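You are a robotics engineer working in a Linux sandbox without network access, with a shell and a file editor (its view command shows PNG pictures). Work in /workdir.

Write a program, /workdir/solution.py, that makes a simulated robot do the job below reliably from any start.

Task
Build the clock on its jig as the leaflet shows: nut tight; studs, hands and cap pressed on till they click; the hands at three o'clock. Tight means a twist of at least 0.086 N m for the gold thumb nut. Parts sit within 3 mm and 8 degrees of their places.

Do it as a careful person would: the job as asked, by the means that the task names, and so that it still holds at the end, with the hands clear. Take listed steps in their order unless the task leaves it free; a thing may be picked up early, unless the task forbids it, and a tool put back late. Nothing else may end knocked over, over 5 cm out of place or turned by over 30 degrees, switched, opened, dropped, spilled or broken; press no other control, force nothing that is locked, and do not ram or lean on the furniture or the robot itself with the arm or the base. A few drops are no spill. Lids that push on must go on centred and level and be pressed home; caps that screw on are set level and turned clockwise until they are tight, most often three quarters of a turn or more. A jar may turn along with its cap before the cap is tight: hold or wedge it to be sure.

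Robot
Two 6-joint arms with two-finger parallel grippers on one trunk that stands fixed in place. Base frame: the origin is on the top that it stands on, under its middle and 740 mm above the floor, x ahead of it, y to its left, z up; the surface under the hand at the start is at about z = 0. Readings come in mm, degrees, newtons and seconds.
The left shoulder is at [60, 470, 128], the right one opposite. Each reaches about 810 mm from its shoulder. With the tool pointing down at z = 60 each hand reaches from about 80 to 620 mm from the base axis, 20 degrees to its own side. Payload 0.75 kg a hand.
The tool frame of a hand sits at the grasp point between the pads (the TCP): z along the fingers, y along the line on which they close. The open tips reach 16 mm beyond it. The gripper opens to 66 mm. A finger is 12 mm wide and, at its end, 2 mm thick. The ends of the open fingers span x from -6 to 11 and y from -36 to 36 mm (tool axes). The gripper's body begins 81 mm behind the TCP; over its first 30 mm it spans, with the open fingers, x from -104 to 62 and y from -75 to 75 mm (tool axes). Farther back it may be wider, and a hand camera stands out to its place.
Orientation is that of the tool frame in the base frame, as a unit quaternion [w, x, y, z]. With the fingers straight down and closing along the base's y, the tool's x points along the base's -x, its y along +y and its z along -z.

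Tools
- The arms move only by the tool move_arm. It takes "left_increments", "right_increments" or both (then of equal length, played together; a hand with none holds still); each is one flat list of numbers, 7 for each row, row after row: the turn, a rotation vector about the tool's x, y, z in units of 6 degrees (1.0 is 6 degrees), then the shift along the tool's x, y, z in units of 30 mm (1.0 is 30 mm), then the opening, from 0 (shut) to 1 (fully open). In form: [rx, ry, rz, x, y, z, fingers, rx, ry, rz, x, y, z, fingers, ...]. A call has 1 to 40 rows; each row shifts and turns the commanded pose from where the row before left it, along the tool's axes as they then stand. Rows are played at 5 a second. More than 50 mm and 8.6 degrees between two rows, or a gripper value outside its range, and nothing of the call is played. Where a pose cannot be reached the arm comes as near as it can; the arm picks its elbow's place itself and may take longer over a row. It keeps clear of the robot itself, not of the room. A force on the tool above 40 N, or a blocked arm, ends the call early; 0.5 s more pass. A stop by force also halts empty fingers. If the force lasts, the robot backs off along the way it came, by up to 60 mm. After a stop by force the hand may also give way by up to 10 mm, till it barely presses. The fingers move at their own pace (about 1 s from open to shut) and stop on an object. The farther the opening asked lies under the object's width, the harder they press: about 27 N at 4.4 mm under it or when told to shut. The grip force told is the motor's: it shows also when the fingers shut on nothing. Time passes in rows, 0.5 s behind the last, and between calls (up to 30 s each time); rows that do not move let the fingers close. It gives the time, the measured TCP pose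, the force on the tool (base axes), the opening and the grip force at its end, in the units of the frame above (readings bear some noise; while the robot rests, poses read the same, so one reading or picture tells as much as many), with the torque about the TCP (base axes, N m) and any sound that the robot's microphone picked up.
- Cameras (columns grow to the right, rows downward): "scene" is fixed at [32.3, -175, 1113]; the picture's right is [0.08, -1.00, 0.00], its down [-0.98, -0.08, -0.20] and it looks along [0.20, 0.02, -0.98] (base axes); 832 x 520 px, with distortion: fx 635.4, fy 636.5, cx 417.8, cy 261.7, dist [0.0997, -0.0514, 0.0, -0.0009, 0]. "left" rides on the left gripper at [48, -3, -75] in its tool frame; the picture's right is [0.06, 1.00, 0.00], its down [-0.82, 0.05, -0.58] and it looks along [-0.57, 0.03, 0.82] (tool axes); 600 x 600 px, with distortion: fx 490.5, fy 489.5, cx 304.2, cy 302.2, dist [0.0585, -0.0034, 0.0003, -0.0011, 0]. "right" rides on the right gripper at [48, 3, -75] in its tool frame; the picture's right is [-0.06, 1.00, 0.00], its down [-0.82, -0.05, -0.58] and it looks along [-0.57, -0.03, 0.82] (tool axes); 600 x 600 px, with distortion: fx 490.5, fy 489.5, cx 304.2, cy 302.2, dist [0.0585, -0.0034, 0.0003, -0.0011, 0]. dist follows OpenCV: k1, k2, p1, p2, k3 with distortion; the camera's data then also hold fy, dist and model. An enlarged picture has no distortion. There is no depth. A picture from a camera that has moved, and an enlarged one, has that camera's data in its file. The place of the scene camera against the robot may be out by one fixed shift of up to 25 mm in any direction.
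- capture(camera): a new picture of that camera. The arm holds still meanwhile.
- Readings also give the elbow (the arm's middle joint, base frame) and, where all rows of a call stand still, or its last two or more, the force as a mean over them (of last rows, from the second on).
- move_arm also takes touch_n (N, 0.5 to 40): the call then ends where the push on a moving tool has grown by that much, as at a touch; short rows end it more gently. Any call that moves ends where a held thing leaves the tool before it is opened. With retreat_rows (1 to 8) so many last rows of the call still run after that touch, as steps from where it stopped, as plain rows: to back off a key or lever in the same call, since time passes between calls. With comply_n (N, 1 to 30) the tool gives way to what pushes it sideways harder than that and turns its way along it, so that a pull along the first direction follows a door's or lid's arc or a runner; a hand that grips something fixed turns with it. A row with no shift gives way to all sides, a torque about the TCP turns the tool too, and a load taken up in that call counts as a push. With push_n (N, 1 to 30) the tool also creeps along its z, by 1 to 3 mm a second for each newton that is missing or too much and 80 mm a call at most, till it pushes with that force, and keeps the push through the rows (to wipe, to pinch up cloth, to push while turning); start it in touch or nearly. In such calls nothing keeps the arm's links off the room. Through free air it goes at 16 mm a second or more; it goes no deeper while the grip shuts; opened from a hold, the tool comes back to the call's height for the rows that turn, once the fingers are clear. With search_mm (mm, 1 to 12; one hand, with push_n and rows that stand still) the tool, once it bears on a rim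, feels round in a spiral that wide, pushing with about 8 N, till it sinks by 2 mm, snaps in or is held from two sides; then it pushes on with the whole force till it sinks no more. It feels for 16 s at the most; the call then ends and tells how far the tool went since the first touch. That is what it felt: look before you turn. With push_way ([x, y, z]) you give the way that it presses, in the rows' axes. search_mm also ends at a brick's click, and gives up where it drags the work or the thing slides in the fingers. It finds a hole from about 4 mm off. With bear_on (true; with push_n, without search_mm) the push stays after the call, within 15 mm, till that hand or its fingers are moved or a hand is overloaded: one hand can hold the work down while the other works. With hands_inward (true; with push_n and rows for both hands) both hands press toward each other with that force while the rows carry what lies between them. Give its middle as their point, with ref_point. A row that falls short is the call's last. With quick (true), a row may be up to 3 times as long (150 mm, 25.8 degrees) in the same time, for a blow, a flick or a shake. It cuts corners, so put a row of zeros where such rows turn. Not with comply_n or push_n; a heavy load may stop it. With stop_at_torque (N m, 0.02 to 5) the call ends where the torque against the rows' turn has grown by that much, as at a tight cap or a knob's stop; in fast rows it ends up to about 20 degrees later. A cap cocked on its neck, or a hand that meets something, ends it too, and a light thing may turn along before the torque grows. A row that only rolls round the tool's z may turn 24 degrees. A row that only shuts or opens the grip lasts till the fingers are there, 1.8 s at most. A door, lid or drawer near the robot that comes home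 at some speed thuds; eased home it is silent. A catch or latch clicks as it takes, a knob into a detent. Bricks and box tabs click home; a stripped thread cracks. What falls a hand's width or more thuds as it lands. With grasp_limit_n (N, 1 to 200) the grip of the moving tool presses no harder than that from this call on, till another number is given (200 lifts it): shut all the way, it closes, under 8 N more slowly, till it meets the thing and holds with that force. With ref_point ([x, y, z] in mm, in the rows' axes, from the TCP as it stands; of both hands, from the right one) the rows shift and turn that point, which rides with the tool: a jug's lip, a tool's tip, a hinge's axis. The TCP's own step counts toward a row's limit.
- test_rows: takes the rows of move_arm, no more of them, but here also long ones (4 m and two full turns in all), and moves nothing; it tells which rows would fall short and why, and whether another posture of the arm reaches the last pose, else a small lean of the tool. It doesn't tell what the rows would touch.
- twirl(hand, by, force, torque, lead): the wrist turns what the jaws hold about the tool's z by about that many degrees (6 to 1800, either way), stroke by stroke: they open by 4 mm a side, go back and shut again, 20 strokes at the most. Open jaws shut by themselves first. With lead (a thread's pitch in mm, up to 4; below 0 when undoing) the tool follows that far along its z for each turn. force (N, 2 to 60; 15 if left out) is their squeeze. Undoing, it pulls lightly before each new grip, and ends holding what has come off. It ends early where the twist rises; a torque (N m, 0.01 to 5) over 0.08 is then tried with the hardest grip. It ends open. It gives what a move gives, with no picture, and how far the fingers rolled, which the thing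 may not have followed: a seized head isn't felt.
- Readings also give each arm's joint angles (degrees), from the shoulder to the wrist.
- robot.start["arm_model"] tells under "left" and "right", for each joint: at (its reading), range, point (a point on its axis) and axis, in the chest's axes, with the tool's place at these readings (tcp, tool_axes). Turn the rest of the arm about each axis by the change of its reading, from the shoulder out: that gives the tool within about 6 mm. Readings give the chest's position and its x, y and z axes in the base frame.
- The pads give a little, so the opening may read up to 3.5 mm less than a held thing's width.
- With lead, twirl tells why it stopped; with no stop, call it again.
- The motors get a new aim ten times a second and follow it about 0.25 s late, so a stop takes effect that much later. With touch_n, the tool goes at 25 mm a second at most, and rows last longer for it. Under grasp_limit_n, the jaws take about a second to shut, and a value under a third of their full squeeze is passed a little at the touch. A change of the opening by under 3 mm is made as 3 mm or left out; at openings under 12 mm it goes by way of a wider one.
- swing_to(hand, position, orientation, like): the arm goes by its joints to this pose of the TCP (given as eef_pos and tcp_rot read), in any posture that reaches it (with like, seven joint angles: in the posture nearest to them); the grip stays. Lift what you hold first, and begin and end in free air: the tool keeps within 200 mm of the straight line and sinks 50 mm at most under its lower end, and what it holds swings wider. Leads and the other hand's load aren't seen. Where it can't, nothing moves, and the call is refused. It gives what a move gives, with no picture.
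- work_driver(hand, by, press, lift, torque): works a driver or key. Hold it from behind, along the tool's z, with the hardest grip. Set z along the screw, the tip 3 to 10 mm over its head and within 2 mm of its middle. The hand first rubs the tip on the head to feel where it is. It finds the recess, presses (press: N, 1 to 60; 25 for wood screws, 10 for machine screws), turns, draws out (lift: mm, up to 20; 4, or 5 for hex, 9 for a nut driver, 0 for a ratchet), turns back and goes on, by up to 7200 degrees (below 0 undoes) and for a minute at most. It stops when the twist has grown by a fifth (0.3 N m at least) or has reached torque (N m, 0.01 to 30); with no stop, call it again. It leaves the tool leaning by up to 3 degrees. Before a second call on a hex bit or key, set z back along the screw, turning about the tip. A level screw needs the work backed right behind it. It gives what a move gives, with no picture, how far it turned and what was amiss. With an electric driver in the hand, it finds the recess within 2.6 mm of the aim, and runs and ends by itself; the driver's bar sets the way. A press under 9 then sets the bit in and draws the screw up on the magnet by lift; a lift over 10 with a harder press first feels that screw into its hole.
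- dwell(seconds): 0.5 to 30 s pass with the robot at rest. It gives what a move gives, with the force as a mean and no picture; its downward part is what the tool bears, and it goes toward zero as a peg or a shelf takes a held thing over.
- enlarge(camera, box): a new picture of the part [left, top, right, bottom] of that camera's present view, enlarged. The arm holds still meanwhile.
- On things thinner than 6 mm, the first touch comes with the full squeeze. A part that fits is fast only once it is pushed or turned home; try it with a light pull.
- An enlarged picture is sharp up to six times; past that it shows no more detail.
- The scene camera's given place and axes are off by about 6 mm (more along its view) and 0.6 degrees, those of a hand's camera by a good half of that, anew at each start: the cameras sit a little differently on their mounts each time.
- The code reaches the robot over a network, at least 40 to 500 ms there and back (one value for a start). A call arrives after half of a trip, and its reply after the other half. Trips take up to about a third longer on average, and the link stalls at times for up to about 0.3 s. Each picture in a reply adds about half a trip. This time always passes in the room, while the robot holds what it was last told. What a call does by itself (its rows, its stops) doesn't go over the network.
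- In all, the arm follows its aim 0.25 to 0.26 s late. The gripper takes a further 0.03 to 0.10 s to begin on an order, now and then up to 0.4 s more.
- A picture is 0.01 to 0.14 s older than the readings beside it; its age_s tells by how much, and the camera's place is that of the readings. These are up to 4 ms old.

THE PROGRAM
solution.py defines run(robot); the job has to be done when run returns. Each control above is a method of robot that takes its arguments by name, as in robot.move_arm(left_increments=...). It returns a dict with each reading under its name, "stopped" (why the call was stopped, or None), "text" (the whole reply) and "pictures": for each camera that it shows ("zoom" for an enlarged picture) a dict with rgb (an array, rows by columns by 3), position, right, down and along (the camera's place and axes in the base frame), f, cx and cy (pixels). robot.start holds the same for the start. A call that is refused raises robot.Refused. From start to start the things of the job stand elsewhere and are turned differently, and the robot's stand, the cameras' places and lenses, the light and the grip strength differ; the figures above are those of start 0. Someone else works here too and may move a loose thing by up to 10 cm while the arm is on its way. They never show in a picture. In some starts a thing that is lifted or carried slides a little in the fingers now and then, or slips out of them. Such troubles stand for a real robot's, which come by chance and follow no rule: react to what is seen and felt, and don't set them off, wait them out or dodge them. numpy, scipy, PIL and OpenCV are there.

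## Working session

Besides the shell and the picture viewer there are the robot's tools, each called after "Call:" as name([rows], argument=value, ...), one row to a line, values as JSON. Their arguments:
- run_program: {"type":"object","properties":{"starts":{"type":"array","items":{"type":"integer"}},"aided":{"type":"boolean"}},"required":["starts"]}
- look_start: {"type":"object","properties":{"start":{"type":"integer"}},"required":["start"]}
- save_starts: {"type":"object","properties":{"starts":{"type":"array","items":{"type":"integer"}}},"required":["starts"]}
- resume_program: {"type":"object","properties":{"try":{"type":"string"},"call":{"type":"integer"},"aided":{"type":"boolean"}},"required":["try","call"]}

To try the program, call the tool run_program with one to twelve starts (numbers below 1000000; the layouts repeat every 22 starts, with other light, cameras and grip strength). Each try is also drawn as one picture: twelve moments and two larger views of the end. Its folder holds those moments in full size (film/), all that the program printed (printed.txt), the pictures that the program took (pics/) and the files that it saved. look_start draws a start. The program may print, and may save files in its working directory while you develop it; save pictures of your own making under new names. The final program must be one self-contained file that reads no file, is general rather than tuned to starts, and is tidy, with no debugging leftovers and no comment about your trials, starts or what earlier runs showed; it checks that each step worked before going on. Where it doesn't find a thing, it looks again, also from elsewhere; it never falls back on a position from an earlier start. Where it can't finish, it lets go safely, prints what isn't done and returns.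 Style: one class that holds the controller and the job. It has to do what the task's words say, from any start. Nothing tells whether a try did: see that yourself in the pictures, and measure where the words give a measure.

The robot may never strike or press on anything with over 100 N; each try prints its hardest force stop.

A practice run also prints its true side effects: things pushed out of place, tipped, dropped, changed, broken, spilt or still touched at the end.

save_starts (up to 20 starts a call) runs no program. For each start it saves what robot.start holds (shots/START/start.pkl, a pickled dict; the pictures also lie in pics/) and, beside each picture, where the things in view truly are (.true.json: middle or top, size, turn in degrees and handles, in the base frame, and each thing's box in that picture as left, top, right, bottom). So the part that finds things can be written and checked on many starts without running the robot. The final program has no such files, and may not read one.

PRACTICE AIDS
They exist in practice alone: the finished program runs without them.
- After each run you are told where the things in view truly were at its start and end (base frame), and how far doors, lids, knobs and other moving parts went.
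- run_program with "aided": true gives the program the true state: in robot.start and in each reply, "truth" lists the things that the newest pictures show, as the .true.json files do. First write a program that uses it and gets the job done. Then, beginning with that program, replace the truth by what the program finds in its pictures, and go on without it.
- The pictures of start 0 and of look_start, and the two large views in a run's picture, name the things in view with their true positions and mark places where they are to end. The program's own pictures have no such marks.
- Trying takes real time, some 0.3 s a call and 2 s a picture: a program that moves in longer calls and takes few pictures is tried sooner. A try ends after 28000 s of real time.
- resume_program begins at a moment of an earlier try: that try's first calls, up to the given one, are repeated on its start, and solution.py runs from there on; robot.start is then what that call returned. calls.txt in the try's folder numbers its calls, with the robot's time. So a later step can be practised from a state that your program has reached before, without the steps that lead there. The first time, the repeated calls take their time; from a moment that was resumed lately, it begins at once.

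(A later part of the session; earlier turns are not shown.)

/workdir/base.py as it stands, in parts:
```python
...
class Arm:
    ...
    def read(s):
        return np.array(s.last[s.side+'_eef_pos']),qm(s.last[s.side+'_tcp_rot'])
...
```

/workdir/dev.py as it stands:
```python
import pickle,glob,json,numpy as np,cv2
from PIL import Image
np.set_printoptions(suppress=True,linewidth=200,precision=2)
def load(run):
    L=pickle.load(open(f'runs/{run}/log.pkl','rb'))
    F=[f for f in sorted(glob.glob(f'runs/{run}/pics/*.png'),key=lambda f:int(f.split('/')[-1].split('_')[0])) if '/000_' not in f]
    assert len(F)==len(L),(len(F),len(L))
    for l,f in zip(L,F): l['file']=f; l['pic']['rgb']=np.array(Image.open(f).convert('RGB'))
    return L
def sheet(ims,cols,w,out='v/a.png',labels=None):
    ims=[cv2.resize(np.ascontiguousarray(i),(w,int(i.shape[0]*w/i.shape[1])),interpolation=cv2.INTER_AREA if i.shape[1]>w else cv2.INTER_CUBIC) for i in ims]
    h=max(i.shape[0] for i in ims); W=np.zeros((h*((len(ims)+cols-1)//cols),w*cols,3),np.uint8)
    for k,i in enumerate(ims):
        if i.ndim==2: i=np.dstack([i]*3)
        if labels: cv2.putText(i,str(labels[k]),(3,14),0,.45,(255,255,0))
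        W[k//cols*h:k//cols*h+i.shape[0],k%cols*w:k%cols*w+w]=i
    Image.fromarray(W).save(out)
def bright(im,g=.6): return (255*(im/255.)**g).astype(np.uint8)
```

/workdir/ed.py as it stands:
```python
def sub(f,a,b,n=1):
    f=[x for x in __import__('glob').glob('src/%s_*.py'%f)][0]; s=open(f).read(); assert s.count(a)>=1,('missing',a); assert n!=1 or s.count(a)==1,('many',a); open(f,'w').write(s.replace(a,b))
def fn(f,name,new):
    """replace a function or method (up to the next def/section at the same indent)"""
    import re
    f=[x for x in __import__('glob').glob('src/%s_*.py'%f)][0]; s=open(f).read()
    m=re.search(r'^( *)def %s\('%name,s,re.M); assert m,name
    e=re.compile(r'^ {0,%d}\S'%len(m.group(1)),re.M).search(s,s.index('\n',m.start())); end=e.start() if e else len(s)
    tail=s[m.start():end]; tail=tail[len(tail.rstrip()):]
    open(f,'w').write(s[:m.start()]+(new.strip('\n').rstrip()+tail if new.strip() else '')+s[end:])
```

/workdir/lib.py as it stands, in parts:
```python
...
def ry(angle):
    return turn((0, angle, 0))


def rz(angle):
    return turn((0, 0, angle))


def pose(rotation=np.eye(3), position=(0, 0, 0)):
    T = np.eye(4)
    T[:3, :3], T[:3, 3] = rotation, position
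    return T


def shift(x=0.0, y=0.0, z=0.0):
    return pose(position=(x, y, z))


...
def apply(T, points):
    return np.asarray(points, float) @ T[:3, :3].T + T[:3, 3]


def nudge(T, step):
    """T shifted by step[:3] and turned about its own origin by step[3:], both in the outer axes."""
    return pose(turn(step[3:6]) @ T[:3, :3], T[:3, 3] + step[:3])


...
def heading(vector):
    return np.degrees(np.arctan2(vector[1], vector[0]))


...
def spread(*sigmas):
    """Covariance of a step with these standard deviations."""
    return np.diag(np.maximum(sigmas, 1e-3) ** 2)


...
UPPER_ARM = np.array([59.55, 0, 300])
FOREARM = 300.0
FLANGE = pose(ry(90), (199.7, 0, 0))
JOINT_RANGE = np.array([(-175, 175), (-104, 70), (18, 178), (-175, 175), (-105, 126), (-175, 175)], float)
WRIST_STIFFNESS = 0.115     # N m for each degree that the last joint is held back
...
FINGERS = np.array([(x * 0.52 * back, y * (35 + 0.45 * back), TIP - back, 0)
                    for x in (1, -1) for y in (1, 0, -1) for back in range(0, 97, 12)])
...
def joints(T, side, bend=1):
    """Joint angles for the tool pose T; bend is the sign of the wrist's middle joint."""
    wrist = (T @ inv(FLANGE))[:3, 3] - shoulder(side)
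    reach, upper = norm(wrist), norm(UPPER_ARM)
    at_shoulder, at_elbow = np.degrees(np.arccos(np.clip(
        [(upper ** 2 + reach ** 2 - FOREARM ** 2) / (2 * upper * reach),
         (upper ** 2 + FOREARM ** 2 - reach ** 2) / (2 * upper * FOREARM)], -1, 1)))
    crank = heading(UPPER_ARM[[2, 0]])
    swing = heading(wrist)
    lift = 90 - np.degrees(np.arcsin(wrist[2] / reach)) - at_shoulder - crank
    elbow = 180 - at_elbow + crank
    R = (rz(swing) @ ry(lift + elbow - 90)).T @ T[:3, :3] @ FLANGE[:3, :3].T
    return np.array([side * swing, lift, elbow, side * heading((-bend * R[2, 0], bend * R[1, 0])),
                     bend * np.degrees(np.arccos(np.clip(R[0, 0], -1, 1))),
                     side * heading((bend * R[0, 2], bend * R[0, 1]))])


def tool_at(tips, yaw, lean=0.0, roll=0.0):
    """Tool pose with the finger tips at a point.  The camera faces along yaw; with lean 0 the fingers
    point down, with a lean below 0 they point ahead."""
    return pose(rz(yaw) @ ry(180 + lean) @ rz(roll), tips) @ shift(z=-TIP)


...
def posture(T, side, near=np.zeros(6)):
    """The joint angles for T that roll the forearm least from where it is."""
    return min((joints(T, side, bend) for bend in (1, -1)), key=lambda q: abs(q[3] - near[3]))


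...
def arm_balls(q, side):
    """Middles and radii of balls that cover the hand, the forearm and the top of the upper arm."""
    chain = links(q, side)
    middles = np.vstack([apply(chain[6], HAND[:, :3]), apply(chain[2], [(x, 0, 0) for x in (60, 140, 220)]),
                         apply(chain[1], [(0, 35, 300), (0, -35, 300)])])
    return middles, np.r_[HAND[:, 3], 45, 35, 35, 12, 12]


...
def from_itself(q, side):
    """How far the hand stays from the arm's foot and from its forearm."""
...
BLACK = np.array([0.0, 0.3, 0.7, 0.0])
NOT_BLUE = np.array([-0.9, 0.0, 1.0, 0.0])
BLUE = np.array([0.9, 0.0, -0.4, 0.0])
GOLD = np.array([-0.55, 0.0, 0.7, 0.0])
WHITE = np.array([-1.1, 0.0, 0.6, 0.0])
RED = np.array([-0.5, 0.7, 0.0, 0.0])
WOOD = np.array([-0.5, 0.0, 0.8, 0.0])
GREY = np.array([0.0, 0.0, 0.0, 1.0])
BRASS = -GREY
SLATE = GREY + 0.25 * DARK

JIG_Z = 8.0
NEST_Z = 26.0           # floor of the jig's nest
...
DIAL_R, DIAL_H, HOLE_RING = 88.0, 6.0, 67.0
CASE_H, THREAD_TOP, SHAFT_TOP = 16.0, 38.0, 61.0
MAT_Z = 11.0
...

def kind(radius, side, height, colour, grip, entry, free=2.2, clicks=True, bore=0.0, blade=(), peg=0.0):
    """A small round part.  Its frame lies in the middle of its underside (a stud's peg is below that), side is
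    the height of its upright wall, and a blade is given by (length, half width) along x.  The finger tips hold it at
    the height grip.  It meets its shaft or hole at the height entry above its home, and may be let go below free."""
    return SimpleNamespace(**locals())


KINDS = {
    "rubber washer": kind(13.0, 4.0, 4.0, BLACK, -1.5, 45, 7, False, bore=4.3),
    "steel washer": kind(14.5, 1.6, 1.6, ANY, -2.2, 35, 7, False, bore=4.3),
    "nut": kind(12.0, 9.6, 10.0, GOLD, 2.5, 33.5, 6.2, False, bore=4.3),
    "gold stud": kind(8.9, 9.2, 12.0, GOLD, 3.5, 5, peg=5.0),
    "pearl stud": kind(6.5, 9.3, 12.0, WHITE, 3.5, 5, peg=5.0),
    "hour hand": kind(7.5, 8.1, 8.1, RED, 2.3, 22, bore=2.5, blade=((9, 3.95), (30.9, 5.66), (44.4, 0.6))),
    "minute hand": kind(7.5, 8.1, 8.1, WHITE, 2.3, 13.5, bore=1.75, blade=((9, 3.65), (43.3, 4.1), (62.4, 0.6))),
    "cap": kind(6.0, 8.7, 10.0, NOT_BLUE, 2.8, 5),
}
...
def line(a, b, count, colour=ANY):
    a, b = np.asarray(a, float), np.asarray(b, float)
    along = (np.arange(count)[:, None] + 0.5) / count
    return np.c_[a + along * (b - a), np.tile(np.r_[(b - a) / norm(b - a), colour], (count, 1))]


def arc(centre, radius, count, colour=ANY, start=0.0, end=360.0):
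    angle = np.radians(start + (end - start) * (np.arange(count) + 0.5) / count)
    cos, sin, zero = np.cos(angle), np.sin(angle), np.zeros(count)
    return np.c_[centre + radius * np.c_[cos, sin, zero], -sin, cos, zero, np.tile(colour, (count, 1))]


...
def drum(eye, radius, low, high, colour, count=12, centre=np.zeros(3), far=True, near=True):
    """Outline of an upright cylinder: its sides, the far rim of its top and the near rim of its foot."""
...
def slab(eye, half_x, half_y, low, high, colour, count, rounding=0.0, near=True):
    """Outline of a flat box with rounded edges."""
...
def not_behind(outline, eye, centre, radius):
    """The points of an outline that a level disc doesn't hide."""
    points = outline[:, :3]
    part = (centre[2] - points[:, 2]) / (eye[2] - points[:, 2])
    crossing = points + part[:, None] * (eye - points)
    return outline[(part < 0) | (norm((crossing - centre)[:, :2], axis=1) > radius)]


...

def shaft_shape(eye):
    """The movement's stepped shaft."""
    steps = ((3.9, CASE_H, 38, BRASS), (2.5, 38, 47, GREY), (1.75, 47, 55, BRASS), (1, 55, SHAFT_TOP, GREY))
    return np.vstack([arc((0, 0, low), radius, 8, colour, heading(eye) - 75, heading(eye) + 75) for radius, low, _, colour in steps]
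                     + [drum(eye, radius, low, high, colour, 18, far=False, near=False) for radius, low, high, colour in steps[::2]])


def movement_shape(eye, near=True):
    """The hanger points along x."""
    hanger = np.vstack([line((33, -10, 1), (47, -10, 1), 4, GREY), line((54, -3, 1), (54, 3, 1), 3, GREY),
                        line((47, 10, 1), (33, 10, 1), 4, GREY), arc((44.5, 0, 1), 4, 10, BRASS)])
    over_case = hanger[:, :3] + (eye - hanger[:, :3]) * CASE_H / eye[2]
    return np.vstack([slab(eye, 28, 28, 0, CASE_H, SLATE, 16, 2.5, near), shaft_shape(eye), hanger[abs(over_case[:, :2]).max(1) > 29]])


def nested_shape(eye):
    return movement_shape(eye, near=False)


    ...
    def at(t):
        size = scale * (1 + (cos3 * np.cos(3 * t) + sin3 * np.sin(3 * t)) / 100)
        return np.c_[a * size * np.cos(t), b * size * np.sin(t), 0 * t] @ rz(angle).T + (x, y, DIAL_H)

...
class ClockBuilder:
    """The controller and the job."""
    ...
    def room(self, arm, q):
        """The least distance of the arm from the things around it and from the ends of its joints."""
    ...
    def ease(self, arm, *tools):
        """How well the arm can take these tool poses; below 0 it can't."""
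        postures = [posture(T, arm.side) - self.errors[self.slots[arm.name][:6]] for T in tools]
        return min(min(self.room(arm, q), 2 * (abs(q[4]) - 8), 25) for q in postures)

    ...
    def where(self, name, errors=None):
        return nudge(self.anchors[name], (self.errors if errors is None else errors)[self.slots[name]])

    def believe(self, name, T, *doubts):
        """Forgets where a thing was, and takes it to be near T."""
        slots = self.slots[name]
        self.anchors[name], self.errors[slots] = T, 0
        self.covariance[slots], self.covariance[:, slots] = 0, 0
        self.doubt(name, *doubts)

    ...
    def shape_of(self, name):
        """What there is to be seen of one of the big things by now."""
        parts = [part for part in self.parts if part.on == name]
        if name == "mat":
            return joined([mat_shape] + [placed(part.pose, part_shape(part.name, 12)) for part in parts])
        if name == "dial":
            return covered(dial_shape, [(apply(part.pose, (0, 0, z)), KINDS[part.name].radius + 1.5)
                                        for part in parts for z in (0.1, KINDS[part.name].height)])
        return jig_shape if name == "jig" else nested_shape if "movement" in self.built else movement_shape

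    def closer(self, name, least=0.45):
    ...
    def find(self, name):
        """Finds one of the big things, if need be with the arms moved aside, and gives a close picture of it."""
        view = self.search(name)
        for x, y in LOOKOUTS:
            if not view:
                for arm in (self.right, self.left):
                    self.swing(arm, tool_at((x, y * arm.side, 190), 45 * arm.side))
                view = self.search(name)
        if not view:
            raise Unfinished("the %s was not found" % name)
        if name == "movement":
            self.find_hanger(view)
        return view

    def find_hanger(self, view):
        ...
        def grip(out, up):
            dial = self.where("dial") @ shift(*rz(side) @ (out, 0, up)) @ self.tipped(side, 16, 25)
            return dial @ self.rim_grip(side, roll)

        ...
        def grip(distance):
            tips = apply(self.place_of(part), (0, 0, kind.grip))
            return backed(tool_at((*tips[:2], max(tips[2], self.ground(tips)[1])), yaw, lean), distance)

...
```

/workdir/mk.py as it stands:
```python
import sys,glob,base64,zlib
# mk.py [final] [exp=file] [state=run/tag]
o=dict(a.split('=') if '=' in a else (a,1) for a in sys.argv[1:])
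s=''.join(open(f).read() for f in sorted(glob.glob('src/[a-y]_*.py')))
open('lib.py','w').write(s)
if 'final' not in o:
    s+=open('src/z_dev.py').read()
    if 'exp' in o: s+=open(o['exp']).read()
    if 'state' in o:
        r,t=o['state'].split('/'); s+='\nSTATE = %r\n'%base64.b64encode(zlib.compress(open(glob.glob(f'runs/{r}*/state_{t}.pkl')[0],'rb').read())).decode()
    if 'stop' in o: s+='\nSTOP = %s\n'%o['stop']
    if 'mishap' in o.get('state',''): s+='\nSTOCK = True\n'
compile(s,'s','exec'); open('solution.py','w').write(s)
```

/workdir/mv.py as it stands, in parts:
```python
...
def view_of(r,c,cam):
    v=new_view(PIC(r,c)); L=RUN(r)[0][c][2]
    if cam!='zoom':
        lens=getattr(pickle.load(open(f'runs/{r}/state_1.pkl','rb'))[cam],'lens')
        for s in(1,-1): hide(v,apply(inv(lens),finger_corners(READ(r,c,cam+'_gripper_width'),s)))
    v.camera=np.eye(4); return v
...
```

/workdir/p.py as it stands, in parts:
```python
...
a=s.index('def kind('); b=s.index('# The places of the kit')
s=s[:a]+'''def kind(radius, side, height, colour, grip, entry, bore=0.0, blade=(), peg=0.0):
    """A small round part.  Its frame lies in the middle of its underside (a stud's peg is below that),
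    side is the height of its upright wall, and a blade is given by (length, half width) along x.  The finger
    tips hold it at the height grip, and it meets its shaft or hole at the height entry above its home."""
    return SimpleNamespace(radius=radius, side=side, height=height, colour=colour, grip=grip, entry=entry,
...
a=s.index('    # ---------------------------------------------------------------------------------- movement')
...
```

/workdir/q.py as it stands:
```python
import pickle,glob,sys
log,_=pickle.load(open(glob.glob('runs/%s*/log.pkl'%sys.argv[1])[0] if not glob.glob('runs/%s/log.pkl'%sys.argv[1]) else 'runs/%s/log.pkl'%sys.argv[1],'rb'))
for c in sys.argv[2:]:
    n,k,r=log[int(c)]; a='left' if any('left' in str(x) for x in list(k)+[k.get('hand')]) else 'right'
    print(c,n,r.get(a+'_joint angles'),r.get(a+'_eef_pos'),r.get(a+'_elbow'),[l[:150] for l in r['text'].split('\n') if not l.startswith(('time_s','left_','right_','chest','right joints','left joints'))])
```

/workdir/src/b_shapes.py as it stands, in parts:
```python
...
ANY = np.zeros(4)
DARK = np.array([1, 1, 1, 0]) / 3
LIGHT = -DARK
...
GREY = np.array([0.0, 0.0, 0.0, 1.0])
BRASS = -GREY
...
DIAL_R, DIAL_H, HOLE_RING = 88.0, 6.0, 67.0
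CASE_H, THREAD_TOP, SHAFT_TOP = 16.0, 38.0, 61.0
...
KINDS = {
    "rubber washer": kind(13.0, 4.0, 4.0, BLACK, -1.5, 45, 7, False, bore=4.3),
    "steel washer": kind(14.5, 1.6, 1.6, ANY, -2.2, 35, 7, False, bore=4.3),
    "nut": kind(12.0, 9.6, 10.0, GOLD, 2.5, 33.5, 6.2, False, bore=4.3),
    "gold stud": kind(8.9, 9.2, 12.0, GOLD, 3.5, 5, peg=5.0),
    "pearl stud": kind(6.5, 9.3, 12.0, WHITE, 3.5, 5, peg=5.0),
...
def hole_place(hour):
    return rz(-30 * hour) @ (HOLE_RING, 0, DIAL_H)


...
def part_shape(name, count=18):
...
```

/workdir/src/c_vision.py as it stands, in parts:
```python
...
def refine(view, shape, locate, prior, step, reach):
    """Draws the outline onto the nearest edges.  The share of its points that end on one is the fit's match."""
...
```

View /workdir/v/a.png

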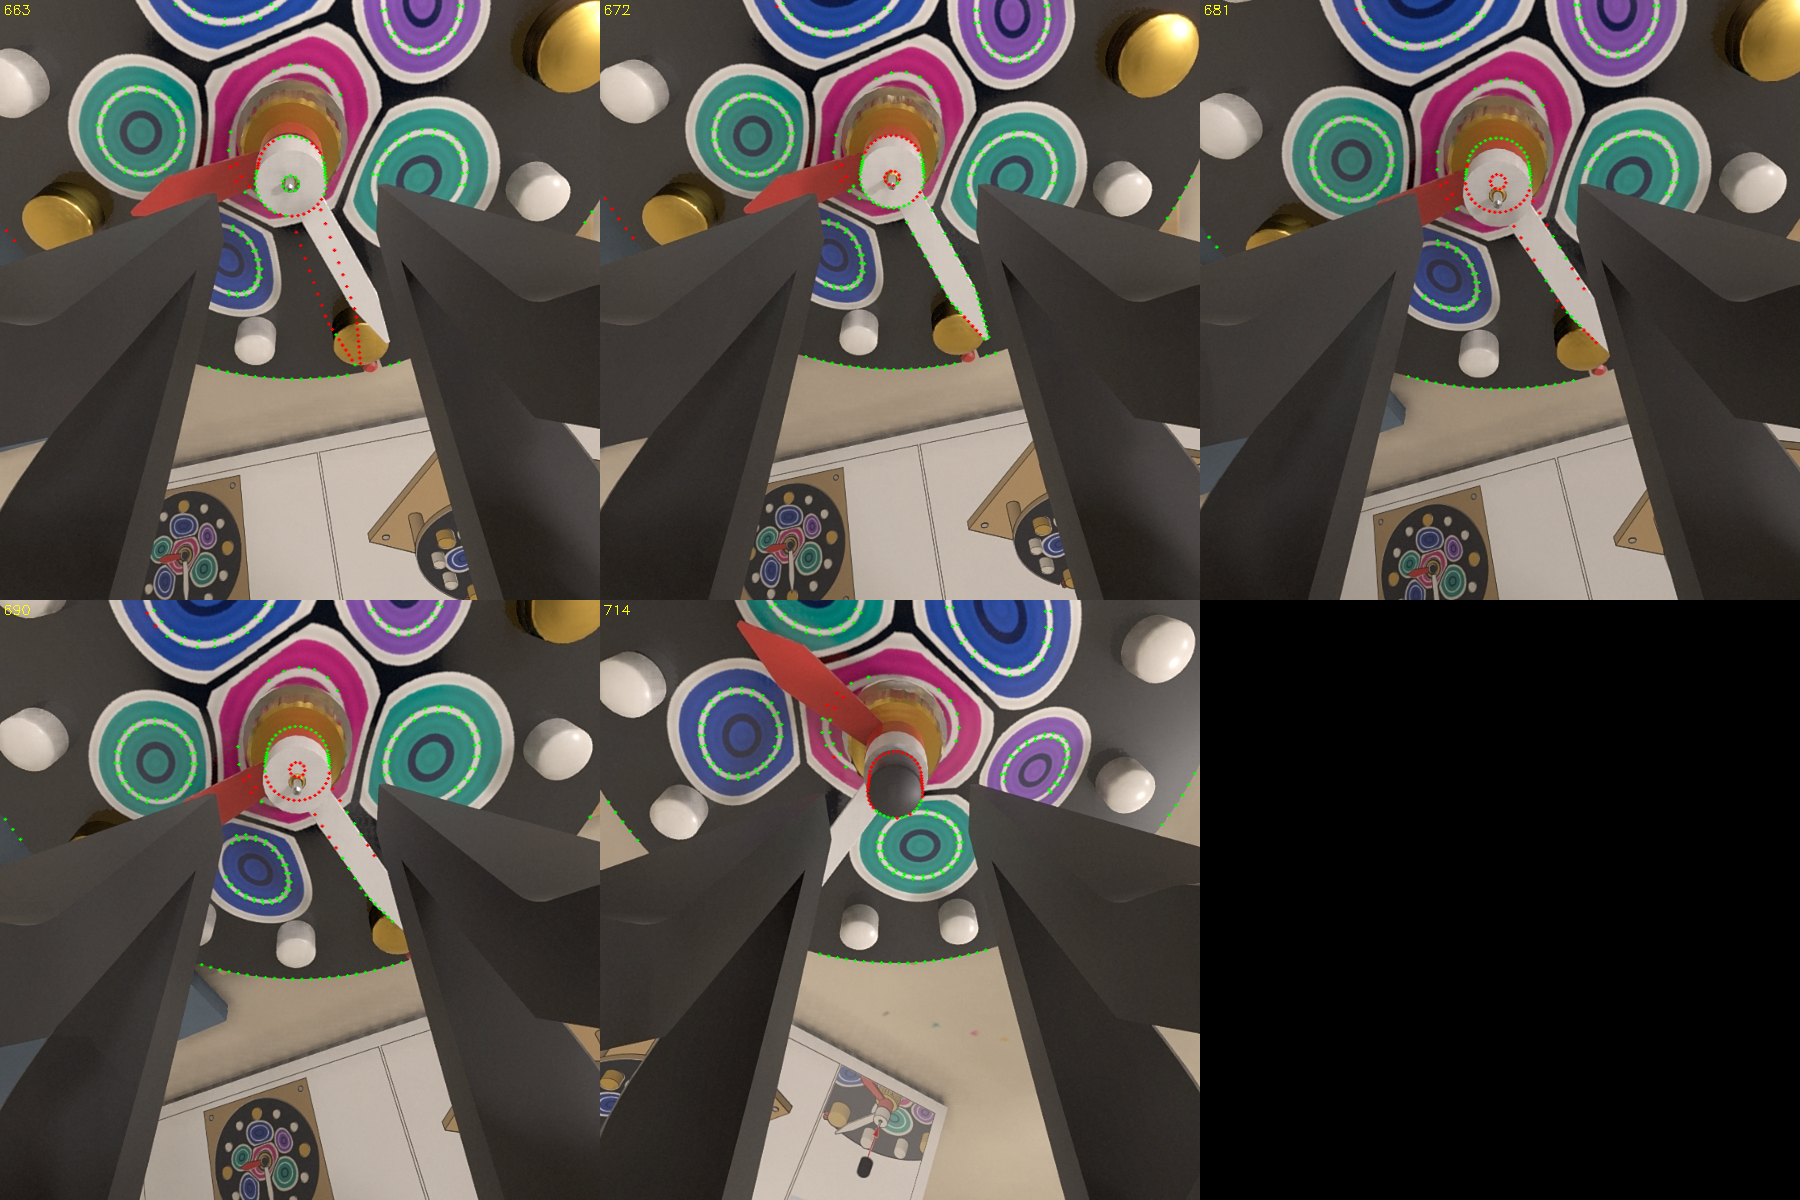

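```bash
cd /workdir && cat > pc.py <<'E'
# collect part cases: (run, call, name, context, pose in camera)
from mv import *
import re
def homes():
    H=[None,None,("rubber washer", "movement", shift(z=CASE_H)),None,("steel washer", "dial", shift(z=DIAL_H)),("nut", "dial", shift(z=DIAL_H + 1.6))]
    H+=[("pearl stud" if h % 3 else "gold stud", "dial", pose(position=hole_place(h))) for h in (0, 3, 6, 9, 1, 2, 4, 5, 7, 8, 10, 11)]
    return H+[("hour hand", "dial", pose(rz(-90), (0, 0, DIAL_H + 13))),("minute hand", "dial", shift(z=DIAL_H + 21.5)),("cap", "dial", shift(z=DIAL_H + 30.5))]
def part_cases(runs):
    C=[]; H=homes()
    for r in runs:
        log,files=RUN(r); out=open(f'runs/{r}/out.txt').read()
        marks={int(t):int(c) for c,t in re.findall(r'^(\d+) MARK (\d+) ',out,re.M)}; mis=[int(c) for c in re.findall(r'^(\d+) MISHAP',out,re.M)]
        for n in range(2,21):
            if not H[n] or n+1 not in marks or any(marks[n]<m<=marks[n+1] for m in mis): continue
            if 8<=n<=9 or 12<=n<=16: continue
            name,base,home=H[n]; a,b=(pickle.load(open(f'runs/{r}/state_{k}.pkl','rb')) for k in(n,n+1))
            part=[p for p,q in zip(a['parts'],b['parts']) if q.placed and not p.placed][0]; first=True; last=None
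            for c in range(marks[n]+1,marks[n+1]+1):
                if c not in files: continue
                L=log[c][2]
                if 'load' in L: C.append((r,c,name,'held/mat' if first else 'held/work',inv(L['load'][2])@L['load'][1])); first=False
                elif 'mat' in L.get('seen',{}): C.append((r,c,name,'mat',L['seen']['mat']@part.pose))
                elif base in L.get('seen',{}): last=(r,c,name,'work',L['seen'][base]@home)
            if last: C.append(last)
    return C
def quick(v,sh,T,sig=(.4,.4,.8,.01,.01,.01),reach=5,roll=0):
    pr=spread(*sig)+roll**2*np.outer(*[np.r_[0,0,0,T[:3,2]]]*2)
    f=refine(v,sh,lambda s:nudge(T,s),pr,np.zeros(6),reach); f.pose=nudge(T,f.step); return f
if __name__=='__main__':
    C=part_cases([d[5:] for d in sorted(glob.glob('runs/030_*'))]); print(len(C)); pickle.dump(C,open('pc.pkl','wb'))
    M={'own':None,'ANY':ANY,'warm':BRASS,'cool':GREY,'LIGHT':LIGHT,'DARK':DARK,'warm+L':BRASS+.5*LIGHT,'warm+D':BRASS+.5*DARK,'cool+D':GREY+DARK,'cool+L':.3*GREY+LIGHT,'-R':np.array([-1.,0,0,0]),'-RG':np.array([-.5,-.5,0,0])}
    S={}
    for r,c,name,ctx,T in C:
        v=view_of(r,c,'right'); base=part_shape(name)(inv(T)[:3,3])
        for m,col in M.items():
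            o=base.copy()
            if col is not None:
                own=KINDS[name].colour; sg=np.where(o[:,6:]@own<0,-1,1) if own.any() else np.ones(len(o)); o[:,6:]=sg[:,None]*col
            S.setdefault((name,ctx),{}).setdefault(m,[]).append(quick(v,lambda e:o,T,roll=2*('hand' in name)).match)
    print(' '*28,' '.join('%-7s'%m for m in M))
    for k in sorted(S): print('%-24s %3d'%(' '.join(k),len(S[k]['own'])),' '.join('%2d/%-4d'%tuple(np.percentile(S[k][m],[10,50])*99) for m in M))
E
time python3 pc.py
```

```text
715
                             own     ANY     warm    cool    LIGHT   DARK    warm+L  warm+D  cool+D  cool+L  -R      -RG    
cap held/mat              10 99/99   96/99   51/68    0/0     0/0    95/99    0/2    95/99   96/99    0/0     0/0     0/0   
cap held/work             20 49/77   93/99   48/62    0/10    0/5    93/99   26/40   88/99   87/93    0/5    27/36    0/10  
cap mat                   20 57/71   79/86   49/53    0/0    18/27   61/70   25/32   60/73   53/62   17/26   24/31   21/29  
cap work                  10 12/39   86/91   11/17    3/6     8/15   84/88    9/18   74/85   80/82    8/13   20/25   10/15  
gold stud held/mat        22 92/96   84/90   65/81    0/7    63/69   20/24   77/83   60/77   15/21   63/67   66/75   65/71  
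gold stud held/work       46 75/82   85/93   54/63    2/9    72/75   27/39   60/74   51/63   18/31   69/72   74/78   74/78  
gold stud mat             44 83/87   85/89   71/83    8/12   72/78   14/25   88/91   59/66    4/12   69/74   81/86   76/82  
gold stud work            22 60/65   88/90   43/52   22/30   66/67   21/25   52/60   45/48   18/19   66/67   66/67   66/67  
hour hand held/mat        11 90/94   90/95   86/90    0/1    17/18   51/61   81/87   84/87    0/1     6/9    84/87   37/45  
hour hand held/work       25 80/86   82/89   56/64    9/11   27/34   47/61   51/62   60/69   22/27   17/29   54/63   39/50  
hour hand mat             22 96/99   97/99   86/90    0/0    61/77    9/20   89/95   80/84    0/2    19/25   97/99   89/92  
hour hand work            11 86/89   87/89   44/58   17/19   32/37   40/46   34/41   47/61   24/32   30/31   55/59   37/38  
minute hand held/mat      10 83/88   91/97   59/66    0/0    83/88    9/11   83/88    8/16    9/11   82/87   83/88   84/88  
minute hand held/work     21 41/57   84/89    2/12   28/37   63/75   12/18   52/72   15/24   26/33   63/76   63/74   63/76  
minute hand mat           20 91/92   93/95   65/82    0/0    92/93    3/11   91/93    4/12    1/7    92/93   92/94   92/94  
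minute hand work          10 53/61   89/96    2/5    56/68   89/93    8/15   68/80    4/7    25/31   89/93   86/93   87/93  
nut held/mat              10 86/90   83/90   82/88    0/0     3/10   55/59   78/84   81/90    3/25    0/0    45/47   41/45  
nut held/work             20 67/78   77/84   61/70    7/14    4/18   61/74   37/44   70/80   43/50    0/16   24/33   25/33  
nut mat                   20 72/77   69/73   68/76    0/0    49/62   12/21   66/76   70/77    4/9    22/36   63/72   61/72  
nut work                  10 64/70   68/72   70/74    1/8    31/41   37/48   62/68   61/70   28/36   26/34   42/51   35/50  
pearl stud held/mat       33 86/99   81/89   82/93    0/0    49/77   33/46   58/93   46/55   28/44   49/71   55/93   55/88  
pearl stud held/work      66 87/99   93/99   17/36    0/23   87/99   13/34   87/99   15/48   14/33   87/99   88/99   88/99  
pearl stud mat            66 99/99   99/99   74/92    0/0    99/99    4/17   99/99   14/26    2/13   99/99   99/99   99/99  
pearl stud work           33 99/99   99/99   14/30    0/0    99/99    0/10   99/99    1/24    0/12   99/99   99/99   99/99  
rubber washer held/mat    11 99/99   99/99   51/68   17/20    0/8    99/99   33/45   94/99   99/99    0/8     0/9     0/8   
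rubber washer held/work   23 91/99   95/99    0/9    43/51    0/4    95/99    0/0    85/90   94/99    4/9     0/4     0/4   
rubber washer mat         22 96/99   96/99   93/99    0/0     0/0    96/99    4/17   97/99   83/94    0/0     0/0     0/0   
rubber washer work        11 58/61   59/68    2/4     0/0     4/12   57/63    2/4    33/47   53/63    4/14    4/8     4/10  
steel washer held/mat     11 75/81   75/81   99/99   12/16   57/64    8/28   94/99   86/94   12/16   57/66   61/70   61/66  
steel washer held/work    22 82/90   82/90   38/48   30/40   37/50   45/54   31/42   75/86   36/47   28/37   29/45   37/51  
steel washer mat          22 88/94   88/94   80/83    0/0    88/94    0/2    84/91   15/36    0/1    90/94   86/94   86/93  
steel washer work         11 73/77   73/77   20/21   66/68   74/81   30/36   21/39   24/30   38/47   74/83   47/62   75/81  
real	1m54.046s
user	1m46.300s
sys	0m0.939s
```

```bash
cd /workdir && cat t8.py | head -40; ls shots | tr '\n' ' '; grep -h SLID runs/030*/out.txt | cut -c1-140; python3 - <<'E'
import pickle,numpy as np,glob
for s in range(22):
    d=pickle.load(open(f'shots/{s}/start.pkl','rb')); print(s,np.round(d['pictures']['scene']['position']),end='; ')
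E
```

```text
import os; os.environ['OMP_NUM_THREADS']=os.environ['OPENBLAS_NUM_THREADS']='1'
import pickle,json,sys,lib
from lib import *
from multiprocessing import Pool
cv2.setNumThreads(1)
np.set_printoptions(suppress=True,precision=0,linewidth=220)
def world(n):
    st=pickle.load(open(f'shots/{n}/start.pkl','rb')); out=[]
    lib.say=lambda *a: out.append(a)
    b=ClockBuilder(SimpleNamespace(start=st))
    if not b.parts:
      for name, place, yaw in POCKETS + [("pearl stud", place, 0) for place in STUD_POCKETS]:
        b.parts.append(SimpleNamespace(name=name, on="mat", pose=pose(rz(yaw), place)))
    f=f'shots/{n}/world.pkl'
    if not os.path.exists(f):
      for name, shape, height, yaws in (("dial", dial_shape, STAND_Z, range(0, 360, 5)),("jig", jig_shape, 0, range(-12, 13, 2)),("mat", b.mat_and_parts(), 0, range(-30, 31, 3)),("movement", movement_shape, 0, range(0, 90, 6))):
        assert b.search(b.scene, name, shape, height, yaws),(n,name)
      pickle.dump({k:b.where(k) for k in b.anchors},open(f,'wb'))
    for k,T in pickle.load(open(f,'rb')).items(): b.believe(k,T,1,1,1,1,1,1)
    b.stand=b.where('dial')[:3,3]
    return b,out
def job(n):
    b,out=world(n)
    b.believe('movement',b.nest(),1,1,1,1,1,1); b.plan_dial(); s='%d %s %s %.0f |'%(n,*out[-1][1:])
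    b.right.busy=b.left.busy=None; b.believe('dial',raised(b.where('jig'),DIAL_Z),1,1,1,1,1,1)
    for i,p in enumerate(b.parts):
        home=pose(position=hole_place(i)) if 'stud' in p.name else pose(rz(-90*('hour' in p.name)),(0,0,15))
        b.plan_part(p,'dial',home); r=out[-1][2]
        if r[0]<12 or r[1] or 'hand' in p.name: s+=' %s%s r%.0f'%(p.name[:3],r,norm((b.place_of(p)[:3,3]-shoulder(1))[:2]))
    return s
if __name__=='__main__':
    for s in Pool(2).map(job,(3,6,11,18,19,20)): print(re.sub(r'\.? +',' ',s))
0 1 10 11 12 13 14 15 16 17 18 19 2 20 21 3 4 5 6 7 8 9 114   load m0.52 [0.1 0.2 0.  0.2 1.1 0.5] m0.82 [-1.3  0.   3.1  0.4  0.3 -1.9] SLID
146   load m0.31 [ 0.5  0.2 -0.   0.3  0.6 -0.8] m0.76 [-4.4 -0.   5.2  0.7 -8.2 -0.1] SLID
92   load m0.28 [-0.1 -0.  -0.  -0.2  1.3 -0.5] m0.80 [-2.8 -0.4  4.7  0.2 -0.8  0.2] SLID
719   load m0.53 [ 0.1 -0.   0.  -0.   0.  -0. ] m0.75 [ 1.8  0.1 -3.8  0.2  1.9  0.1] SLID
113   load m0.34 [ 0.3  0.2  0.1  0.2 -0.3  3.9] m0.90 [-3.4 -0.1  3.8  0.1 -7.5  0.4] SLID
514   load m0.56 [ 0.8  0.   0.1  0.  -0.5  0. ] m1.00 [ 0.1  0.   1.9  0.1 -0.3  0. ] SLID
52   load m0.48 [ 0.8 -0.1 -0.   0.5 -2.1  0.5] m0.86 [-1.6 -0.3  4.2 -1.4 -7.5 -2.9] SLID
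171   load m0.67 [ 0.1  0.   0.1 -0.   0.2  0. ] m0.96 [-0.6 -0.1  1.5 -0.   0.   0. ] SLID
203   load m0.71 [ 0.3 -0.1 -0.   0.  -1.3 -0. ] m0.96 [ 0.3 -0.1 -0.5 -0.   0.6 -0. ] SLID
50   load m0.28 [-0.  -0.1 -0.  -0.6 -0.3 -0.2] m0.73 [-0.5 -1.9 -0.4 -0.4  0.6  0.1] SLID
0 [  32. -175. 1113.]; 1 [   3.   11. 1139.]; 2 [-114.  446.  946.]; 3 [  29.   34. 1147.]; 4 [   9.  -27. 1150.]; 5 [-100.  378.  993.]; 6 [ -63.  126. 1119.]; 7 [  20. -238. 1106.]; 8 [-24. 623. 890.]; 9 [  -3.  -18. 1147.]; 10 [ -47.  -47. 1127.]; 11 [  19. -298. 1091.]; 12 [ -74.  -37. 1125.]; 13 [  63.   27. 1146.]; 14 [  24.  -45. 1146.]; 15 [   8.  -98. 1118.]; 16 [  26.  107. 1150.]; 17 [ -28. -161. 1105.]; 18 [ -26.  -55. 1113.]; 19 [ -83.   63. 1117.]; 20 [-1.000e+00  1.980e+02  1.107e+03]; 21 [ -38. -212. 1093.]; 
```

```bash
cd /workdir && cat > e.py <<'E'
from ed import *
# shapes
fn('b','shaft_shape','''def shaft_shape(eye):
    """The movement's stepped shaft."""
    steps = ((4.25, CASE_H, 38.5, WARM), (2.7, 38.5, 47.3, COOL), (1.5, 47.3, 55.3, WARM), (0.7, 55.3, SHAFT_TOP, COOL))
    return np.vstack([arc((0, 0, low), radius, 8, colour, heading(eye) - 75, heading(eye) + 75) for radius, low, _, colour in steps]
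                     + [drum(eye, radius, low, high, colour, 18, far=False, near=False) for radius, low, high, colour in steps[::2]])
''')
fn('b','movement_shape','''def movement_shape(eye, colour=COOL + DARK, sunk=False):
    """The hanger points along x."""
    hanger = np.vstack([line((33, -10.1, 1), (47, -10.1, 1), 4, COOL), line((54.1, -3, 1), (54.1, 3, 1), 3, COOL),
                        line((47, 10.1, 1), (33, 10.1, 1), 4, COOL), arc((45, 0, 1), 3.8, 10, WARM)])
    over_case = hanger[:, :3] + (eye - hanger[:, :3]) * CASE_H / eye[2]
    return np.vstack([slab(eye, 28, 28, 0, CASE_H, colour, 16, 3, sunk), shaft_shape(eye), hanger[abs(over_case[:, :2]).max(1) > 29]])
''')
fn('b','nested_shape','''def held_movement_shape(eye):
    return movement_shape(eye, COOL + DARK / 4)


def nested_movement_shape(eye):
    return movement_shape(eye, COOL + DARK / 4, sunk=True)
''')
fn('b','slab','''def slab(eye, half_x, half_y, low, high, colour, count, rounding=0.0, sunk=False):
    """Outline of a flat box with rounded edges; of its top alone if its foot is sunk in something."""
    sides = []
    for k in range(4):
        R = rz(90 * k)
        out, along = (half_y, half_x) if k % 2 else (half_x, half_y)
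        x, _, z = R.T @ eye
        axis = np.array([out - rounding, 0, low + rounding if x > out and not sunk else high - rounding])
        sight = heading((x - axis[0], z - axis[2]))
        edge = axis + ry(-0.3 * sight if x > out and sunk else 90 - sight) @ (rounding, 0, 0)
        sides.append(line(R @ (edge + (0, 4 - along, 0)), R @ (edge + (0, along - 4, 0)), count, colour))
    return np.vstack(sides)
''')
sub('b','''NOT_BLUE = np.array([-0.9, 0.0, 1.0, 0.0])
''','')
sub('b','''GREY = np.array([0.0, 0.0, 0.0, 1.0])
BRASS = -GREY
SLATE = GREY + 0.25 * DARK
''','''COOL = np.array([0.0, 0.0, 0.0, 1.0])
WARM = -COOL
PALE = LIGHT + 0.3 * COOL
''')
sub('b','CASE_H, THREAD_TOP, SHAFT_TOP = 16.0, 38.0, 61.0','CASE_H, SHAFT_TOP = 16.0, 61.0')
sub('b','def kind(radius, side, height, colour, grip,','def kind(radius, side, height, on_blue, colour, grip,')
sub('b','''the height of its upright wall, and a blade is given by (length, half width) along x.  The finger tips hold it at
    the height grip.  It meets its shaft or hole at the height entry above its home, and may be let go below free."""''',
'''the height of its upright wall, and a blade is given by (length, half width) along x.  Its edges show as on_blue
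    against the mat and as colour elsewhere.  The finger tips hold it at the height grip.  It meets its shaft or
    hole at the height entry above its home, and may be let go below free."""''')
sub('b','4.0, 4.0, BLACK,','4.0, 4.0, BLACK, BLACK,')
sub('b','1.6, 1.6, ANY,','1.6, 1.6, WARM + LIGHT / 2, ANY,')
sub('b','10.0, GOLD,','10.0, GOLD, GOLD,')
sub('b','12.0, GOLD,','12.0, GOLD, GOLD,')
sub('b','12.0, WHITE,','12.0, WHITE, PALE,')
sub('b','8.1, RED,','8.1, RED, RED,')
sub('b','8.1, WHITE,','8.1, WHITE, PALE,')
sub('b','10.0, NOT_BLUE,','10.0, WARM + DARK / 2, DARK,')
fn('b','part_shape','''def part_shape(name, on_mat, count=18):
    part = KINDS[name]
    colour = part.on_blue if on_mat else part.colour

    def shape(eye):
        outline = drum(eye, part.radius, 0, part.side, colour, count)
        if name == "gold stud":     # its wall mirrors what is around it, but its dome stays bright
            return np.vstack([outline, arc((0, 0, part.side), part.radius, count, GOLD, heading(eye) - 75, heading(eye) + 75)])
        if not part.blade:
            return outline
        corners = [(x, -y, 1) for x, y in part.blade] + [(x, y, 1) for x, y in part.blade[::-1]]
        blade = np.vstack([line(corners[k], corners[k + 1], count // 2, colour) for k in (0, 1, 3, 4)])
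        return np.vstack([outline[(outline[:, 0] < 6) | (outline[:, 2] > 0)], arc((0, 0, part.height), part.bore, 10, -colour),
                          not_behind(blade, eye, (0, 0, part.height), part.radius + 1)])

    return shape
''')
# arms
sub('a','reach, upper = norm(wrist), norm(UPPER_ARM)','reach, upper = min(norm(wrist), STRETCH), norm(UPPER_ARM)')
sub('a','np.arcsin(wrist[2] / reach)','np.arcsin(wrist[2] / norm(wrist))')
sub('a','FOREARM = 300.0\n','FOREARM = 300.0\nSTRETCH = 600.0         # the wrist is taken no farther than this from the shoulder\n')
sub('d','2 * (abs(q[4]) - 8), 25)','2 * (abs(q[4]) - 8), q[2] - 32, 25)')
sub('e','part_shape(part.name, 12)','part_shape(part.name, True, 12)')
sub('e','''        return jig_shape if name == "jig" else nested_shape if "movement" in self.built else movement_shape
''','''        if name == "movement":
            return nested_movement_shape if self.where(name)[2, 3] > NEST_Z / 2 else movement_shape
        return jig_shape
''')
E
python3 e.py; python3 mk.py; cat > t8.py <<'E'
import os; os.environ['OMP_NUM_THREADS']=os.environ['OPENBLAS_NUM_THREADS']='1'
import pickle,json,sys,lib
from lib import *
from multiprocessing import Pool
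cv2.setNumThreads(1)
np.set_printoptions(suppress=True,precision=0,linewidth=220)
def world(n):
    st=pickle.load(open(f'shots/{n}/start.pkl','rb')); out=[]
    lib.say=lambda *a: out.append(a)
    b=ClockBuilder(SimpleNamespace(start=st))
    for k,T in pickle.load(open(f'shots/{n}/world.pkl','rb')).items(): b.believe(k,T,1,1,1,1,1,1)
    b.stand=b.where('dial')[:3,3]
    return b,out
E
cat > t10.py <<'E'
from t8 import *
W=[world(n)[0] for n in range(22)]
def clear(b,arm,T):
    q=posture(T,arm.side); at,r=arm_balls(q,arm.side); at=np.vstack([at,apply(T,FINGERS[:,:3])]); r=np.r_[r,np.zeros(len(FINGERS))]; eye=b.scene.camera[:3,3]
    out=[]
    for z,f in ((50,lambda p:norm((p-b.where('jig')[:3,3])[:,:2],axis=1)-90),(15,lambda p:(abs(apply(inv(b.where('mat')),p))[:,:2]-(130,88)).max(1)),(46,lambda p:norm((p-b.stand)[:,:2],axis=1)-90)):
        k=(eye[2]-z)/(eye[2]-at[:,2]); out.append((f(eye+(at-eye)*k[:,None])-r*k).min())
    return out+[b.ease(arm,T)]
R=[]
for x,y,z,yaw,lean in itertools.product((40,70,100,130),(-230,-260,-290),(120,150),(0,45,90,180),(0,)):
    T=tool_at((x,y,z),yaw,lean); c=np.array([clear(b,b.right,T) for b in W]); R.append((min(c.min(0)[0],c.min(0)[1]+20,3*c.min(0)[3]),(x,y,z,yaw,lean),c.min(0),np.median(c,0)))
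for r in sorted(R,key=lambda r:-r[0])[:12]: print(r[1:])
T=tool_at((130,-230,170),70); c=np.array([clear(b,b.right,T) for b in W]); print(c.min(0),np.median(c,0))
E
ls shots/*/world.pkl | wc -l; python3 t10.py
```

```text
22
((130, -230, 120, 90, 0), array([-48., -87., -55., -22.]), array([  2., -41.,  81.,  -4.]))
((130, -230, 120, 180, 0), array([-25., -87.,   1., -22.]), array([  9., -41., 119.,  -4.]))
((130, -230, 120, 45, 0), array([-70., -99., -12., -22.]), array([-29., -41.,  98.,  -4.]))
((70, -230, 120, 0, 0), array([-14., -73.,   9., -27.]), array([ 40.,   5., 137.,  -9.]))
((70, -230, 120, 45, 0), array([  1., -60., -26., -27.]), array([ 35.,   9., 111.,  -9.]))
((70, -230, 120, 90, 0), array([ 23., -27.,  -1., -27.]), array([ 62.,   8., 119.,  -9.]))
((70, -230, 120, 180, 0), array([ 36., -23.,   9., -27.]), array([ 74.,  11., 137.,  -9.]))
((100, -230, 120, 0, 0), array([-40., -97.,  -2., -27.]), array([ 17., -13., 125.,  -9.]))
((100, -230, 120, 45, 0), array([-35., -75., -26., -27.]), array([  2., -13., 103.,  -9.]))
((100, -230, 120, 90, 0), array([-13., -61., -31., -27.]), array([ 31., -18.,  97.,  -9.]))
((100, -230, 120, 180, 0), array([  4., -62.,  -2., -27.]), array([ 41., -13., 125.,  -9.]))
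((40, -230, 120, 0, 0), array([ 17., -48.,  31., -27.]), array([ 67.,  22., 153., -10.]))
[ -50. -110.  -65.  -33.] [-21. -52.  79. -15.]
```

```bash
cd /workdir && cat > t11.py <<'E'
from t8 import *
b=world(0)[0]
for T in (tool_at((130,-230,170),70),tool_at((70,-230,120),90),tool_at((70,-180,120),90),tool_at((70,-150,100),90,-20)):
    q=posture(T,1); at,r=arm_balls(q,1); print(q,b.room(b.right,q),from_itself(q,1),at[-5:],b.where('jig')[:3,3])
E
python3 t11.py; python3 q.py 030_start12 688; python3 - <<'E'
from dev import *
sheet([bright(np.array(Image.open(f'shots/{s}/pics/000_scene.png').convert('RGB'))) for s in (0,2,8,19)],2,832)
E
```

```text
[ 74. -20. 119.  -0.  81.   4.] -10.394090372632036 59.668364569518175 [[  64. -458.  421.]
 [  86. -382.  409.]
 [ 108. -306.  398.]
 [  -2. -559.  410.]
 [  65. -578.  410.]] [ 282. -178.    0.]
[ 88. -20. 128.   0.  72.  -2.] -3.9320705092903836 66.51240119131148 [[  61. -457.  412.]
 [  64. -382.  386.]
 [  67. -306.  361.]
 [  21. -569.  411.]
 [  91. -572.  411.]] [ 282. -178.    0.]
[ 88. -10. 119.   0.  71.  -2.] 44.76260050987469 66.94540044943692 [[  62. -407.  414.]
 [  65. -331.  388.]
 [  67. -256.  362.]
 [  23. -521.  423.]
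 [  93. -523.  423.]] [ 282. -178.    0.]
[ 88. -16. 131.   1.  44.  -3.] 15.416228857745182 83.9678863061755 [[  61. -440.  407.]
 [  64. -368.  372.]
 [  67. -296.  337.]
 [  22. -550.  417.]
 [  92. -553.  417.]] [ 282. -178.    0.]
688 move_arm [74.2, -20.2, 0.0, 117.8, 1.4, 79.3, 4.3] [126.1, -218.1, 190.8] [47.0, -515.9, 429.9] []
```

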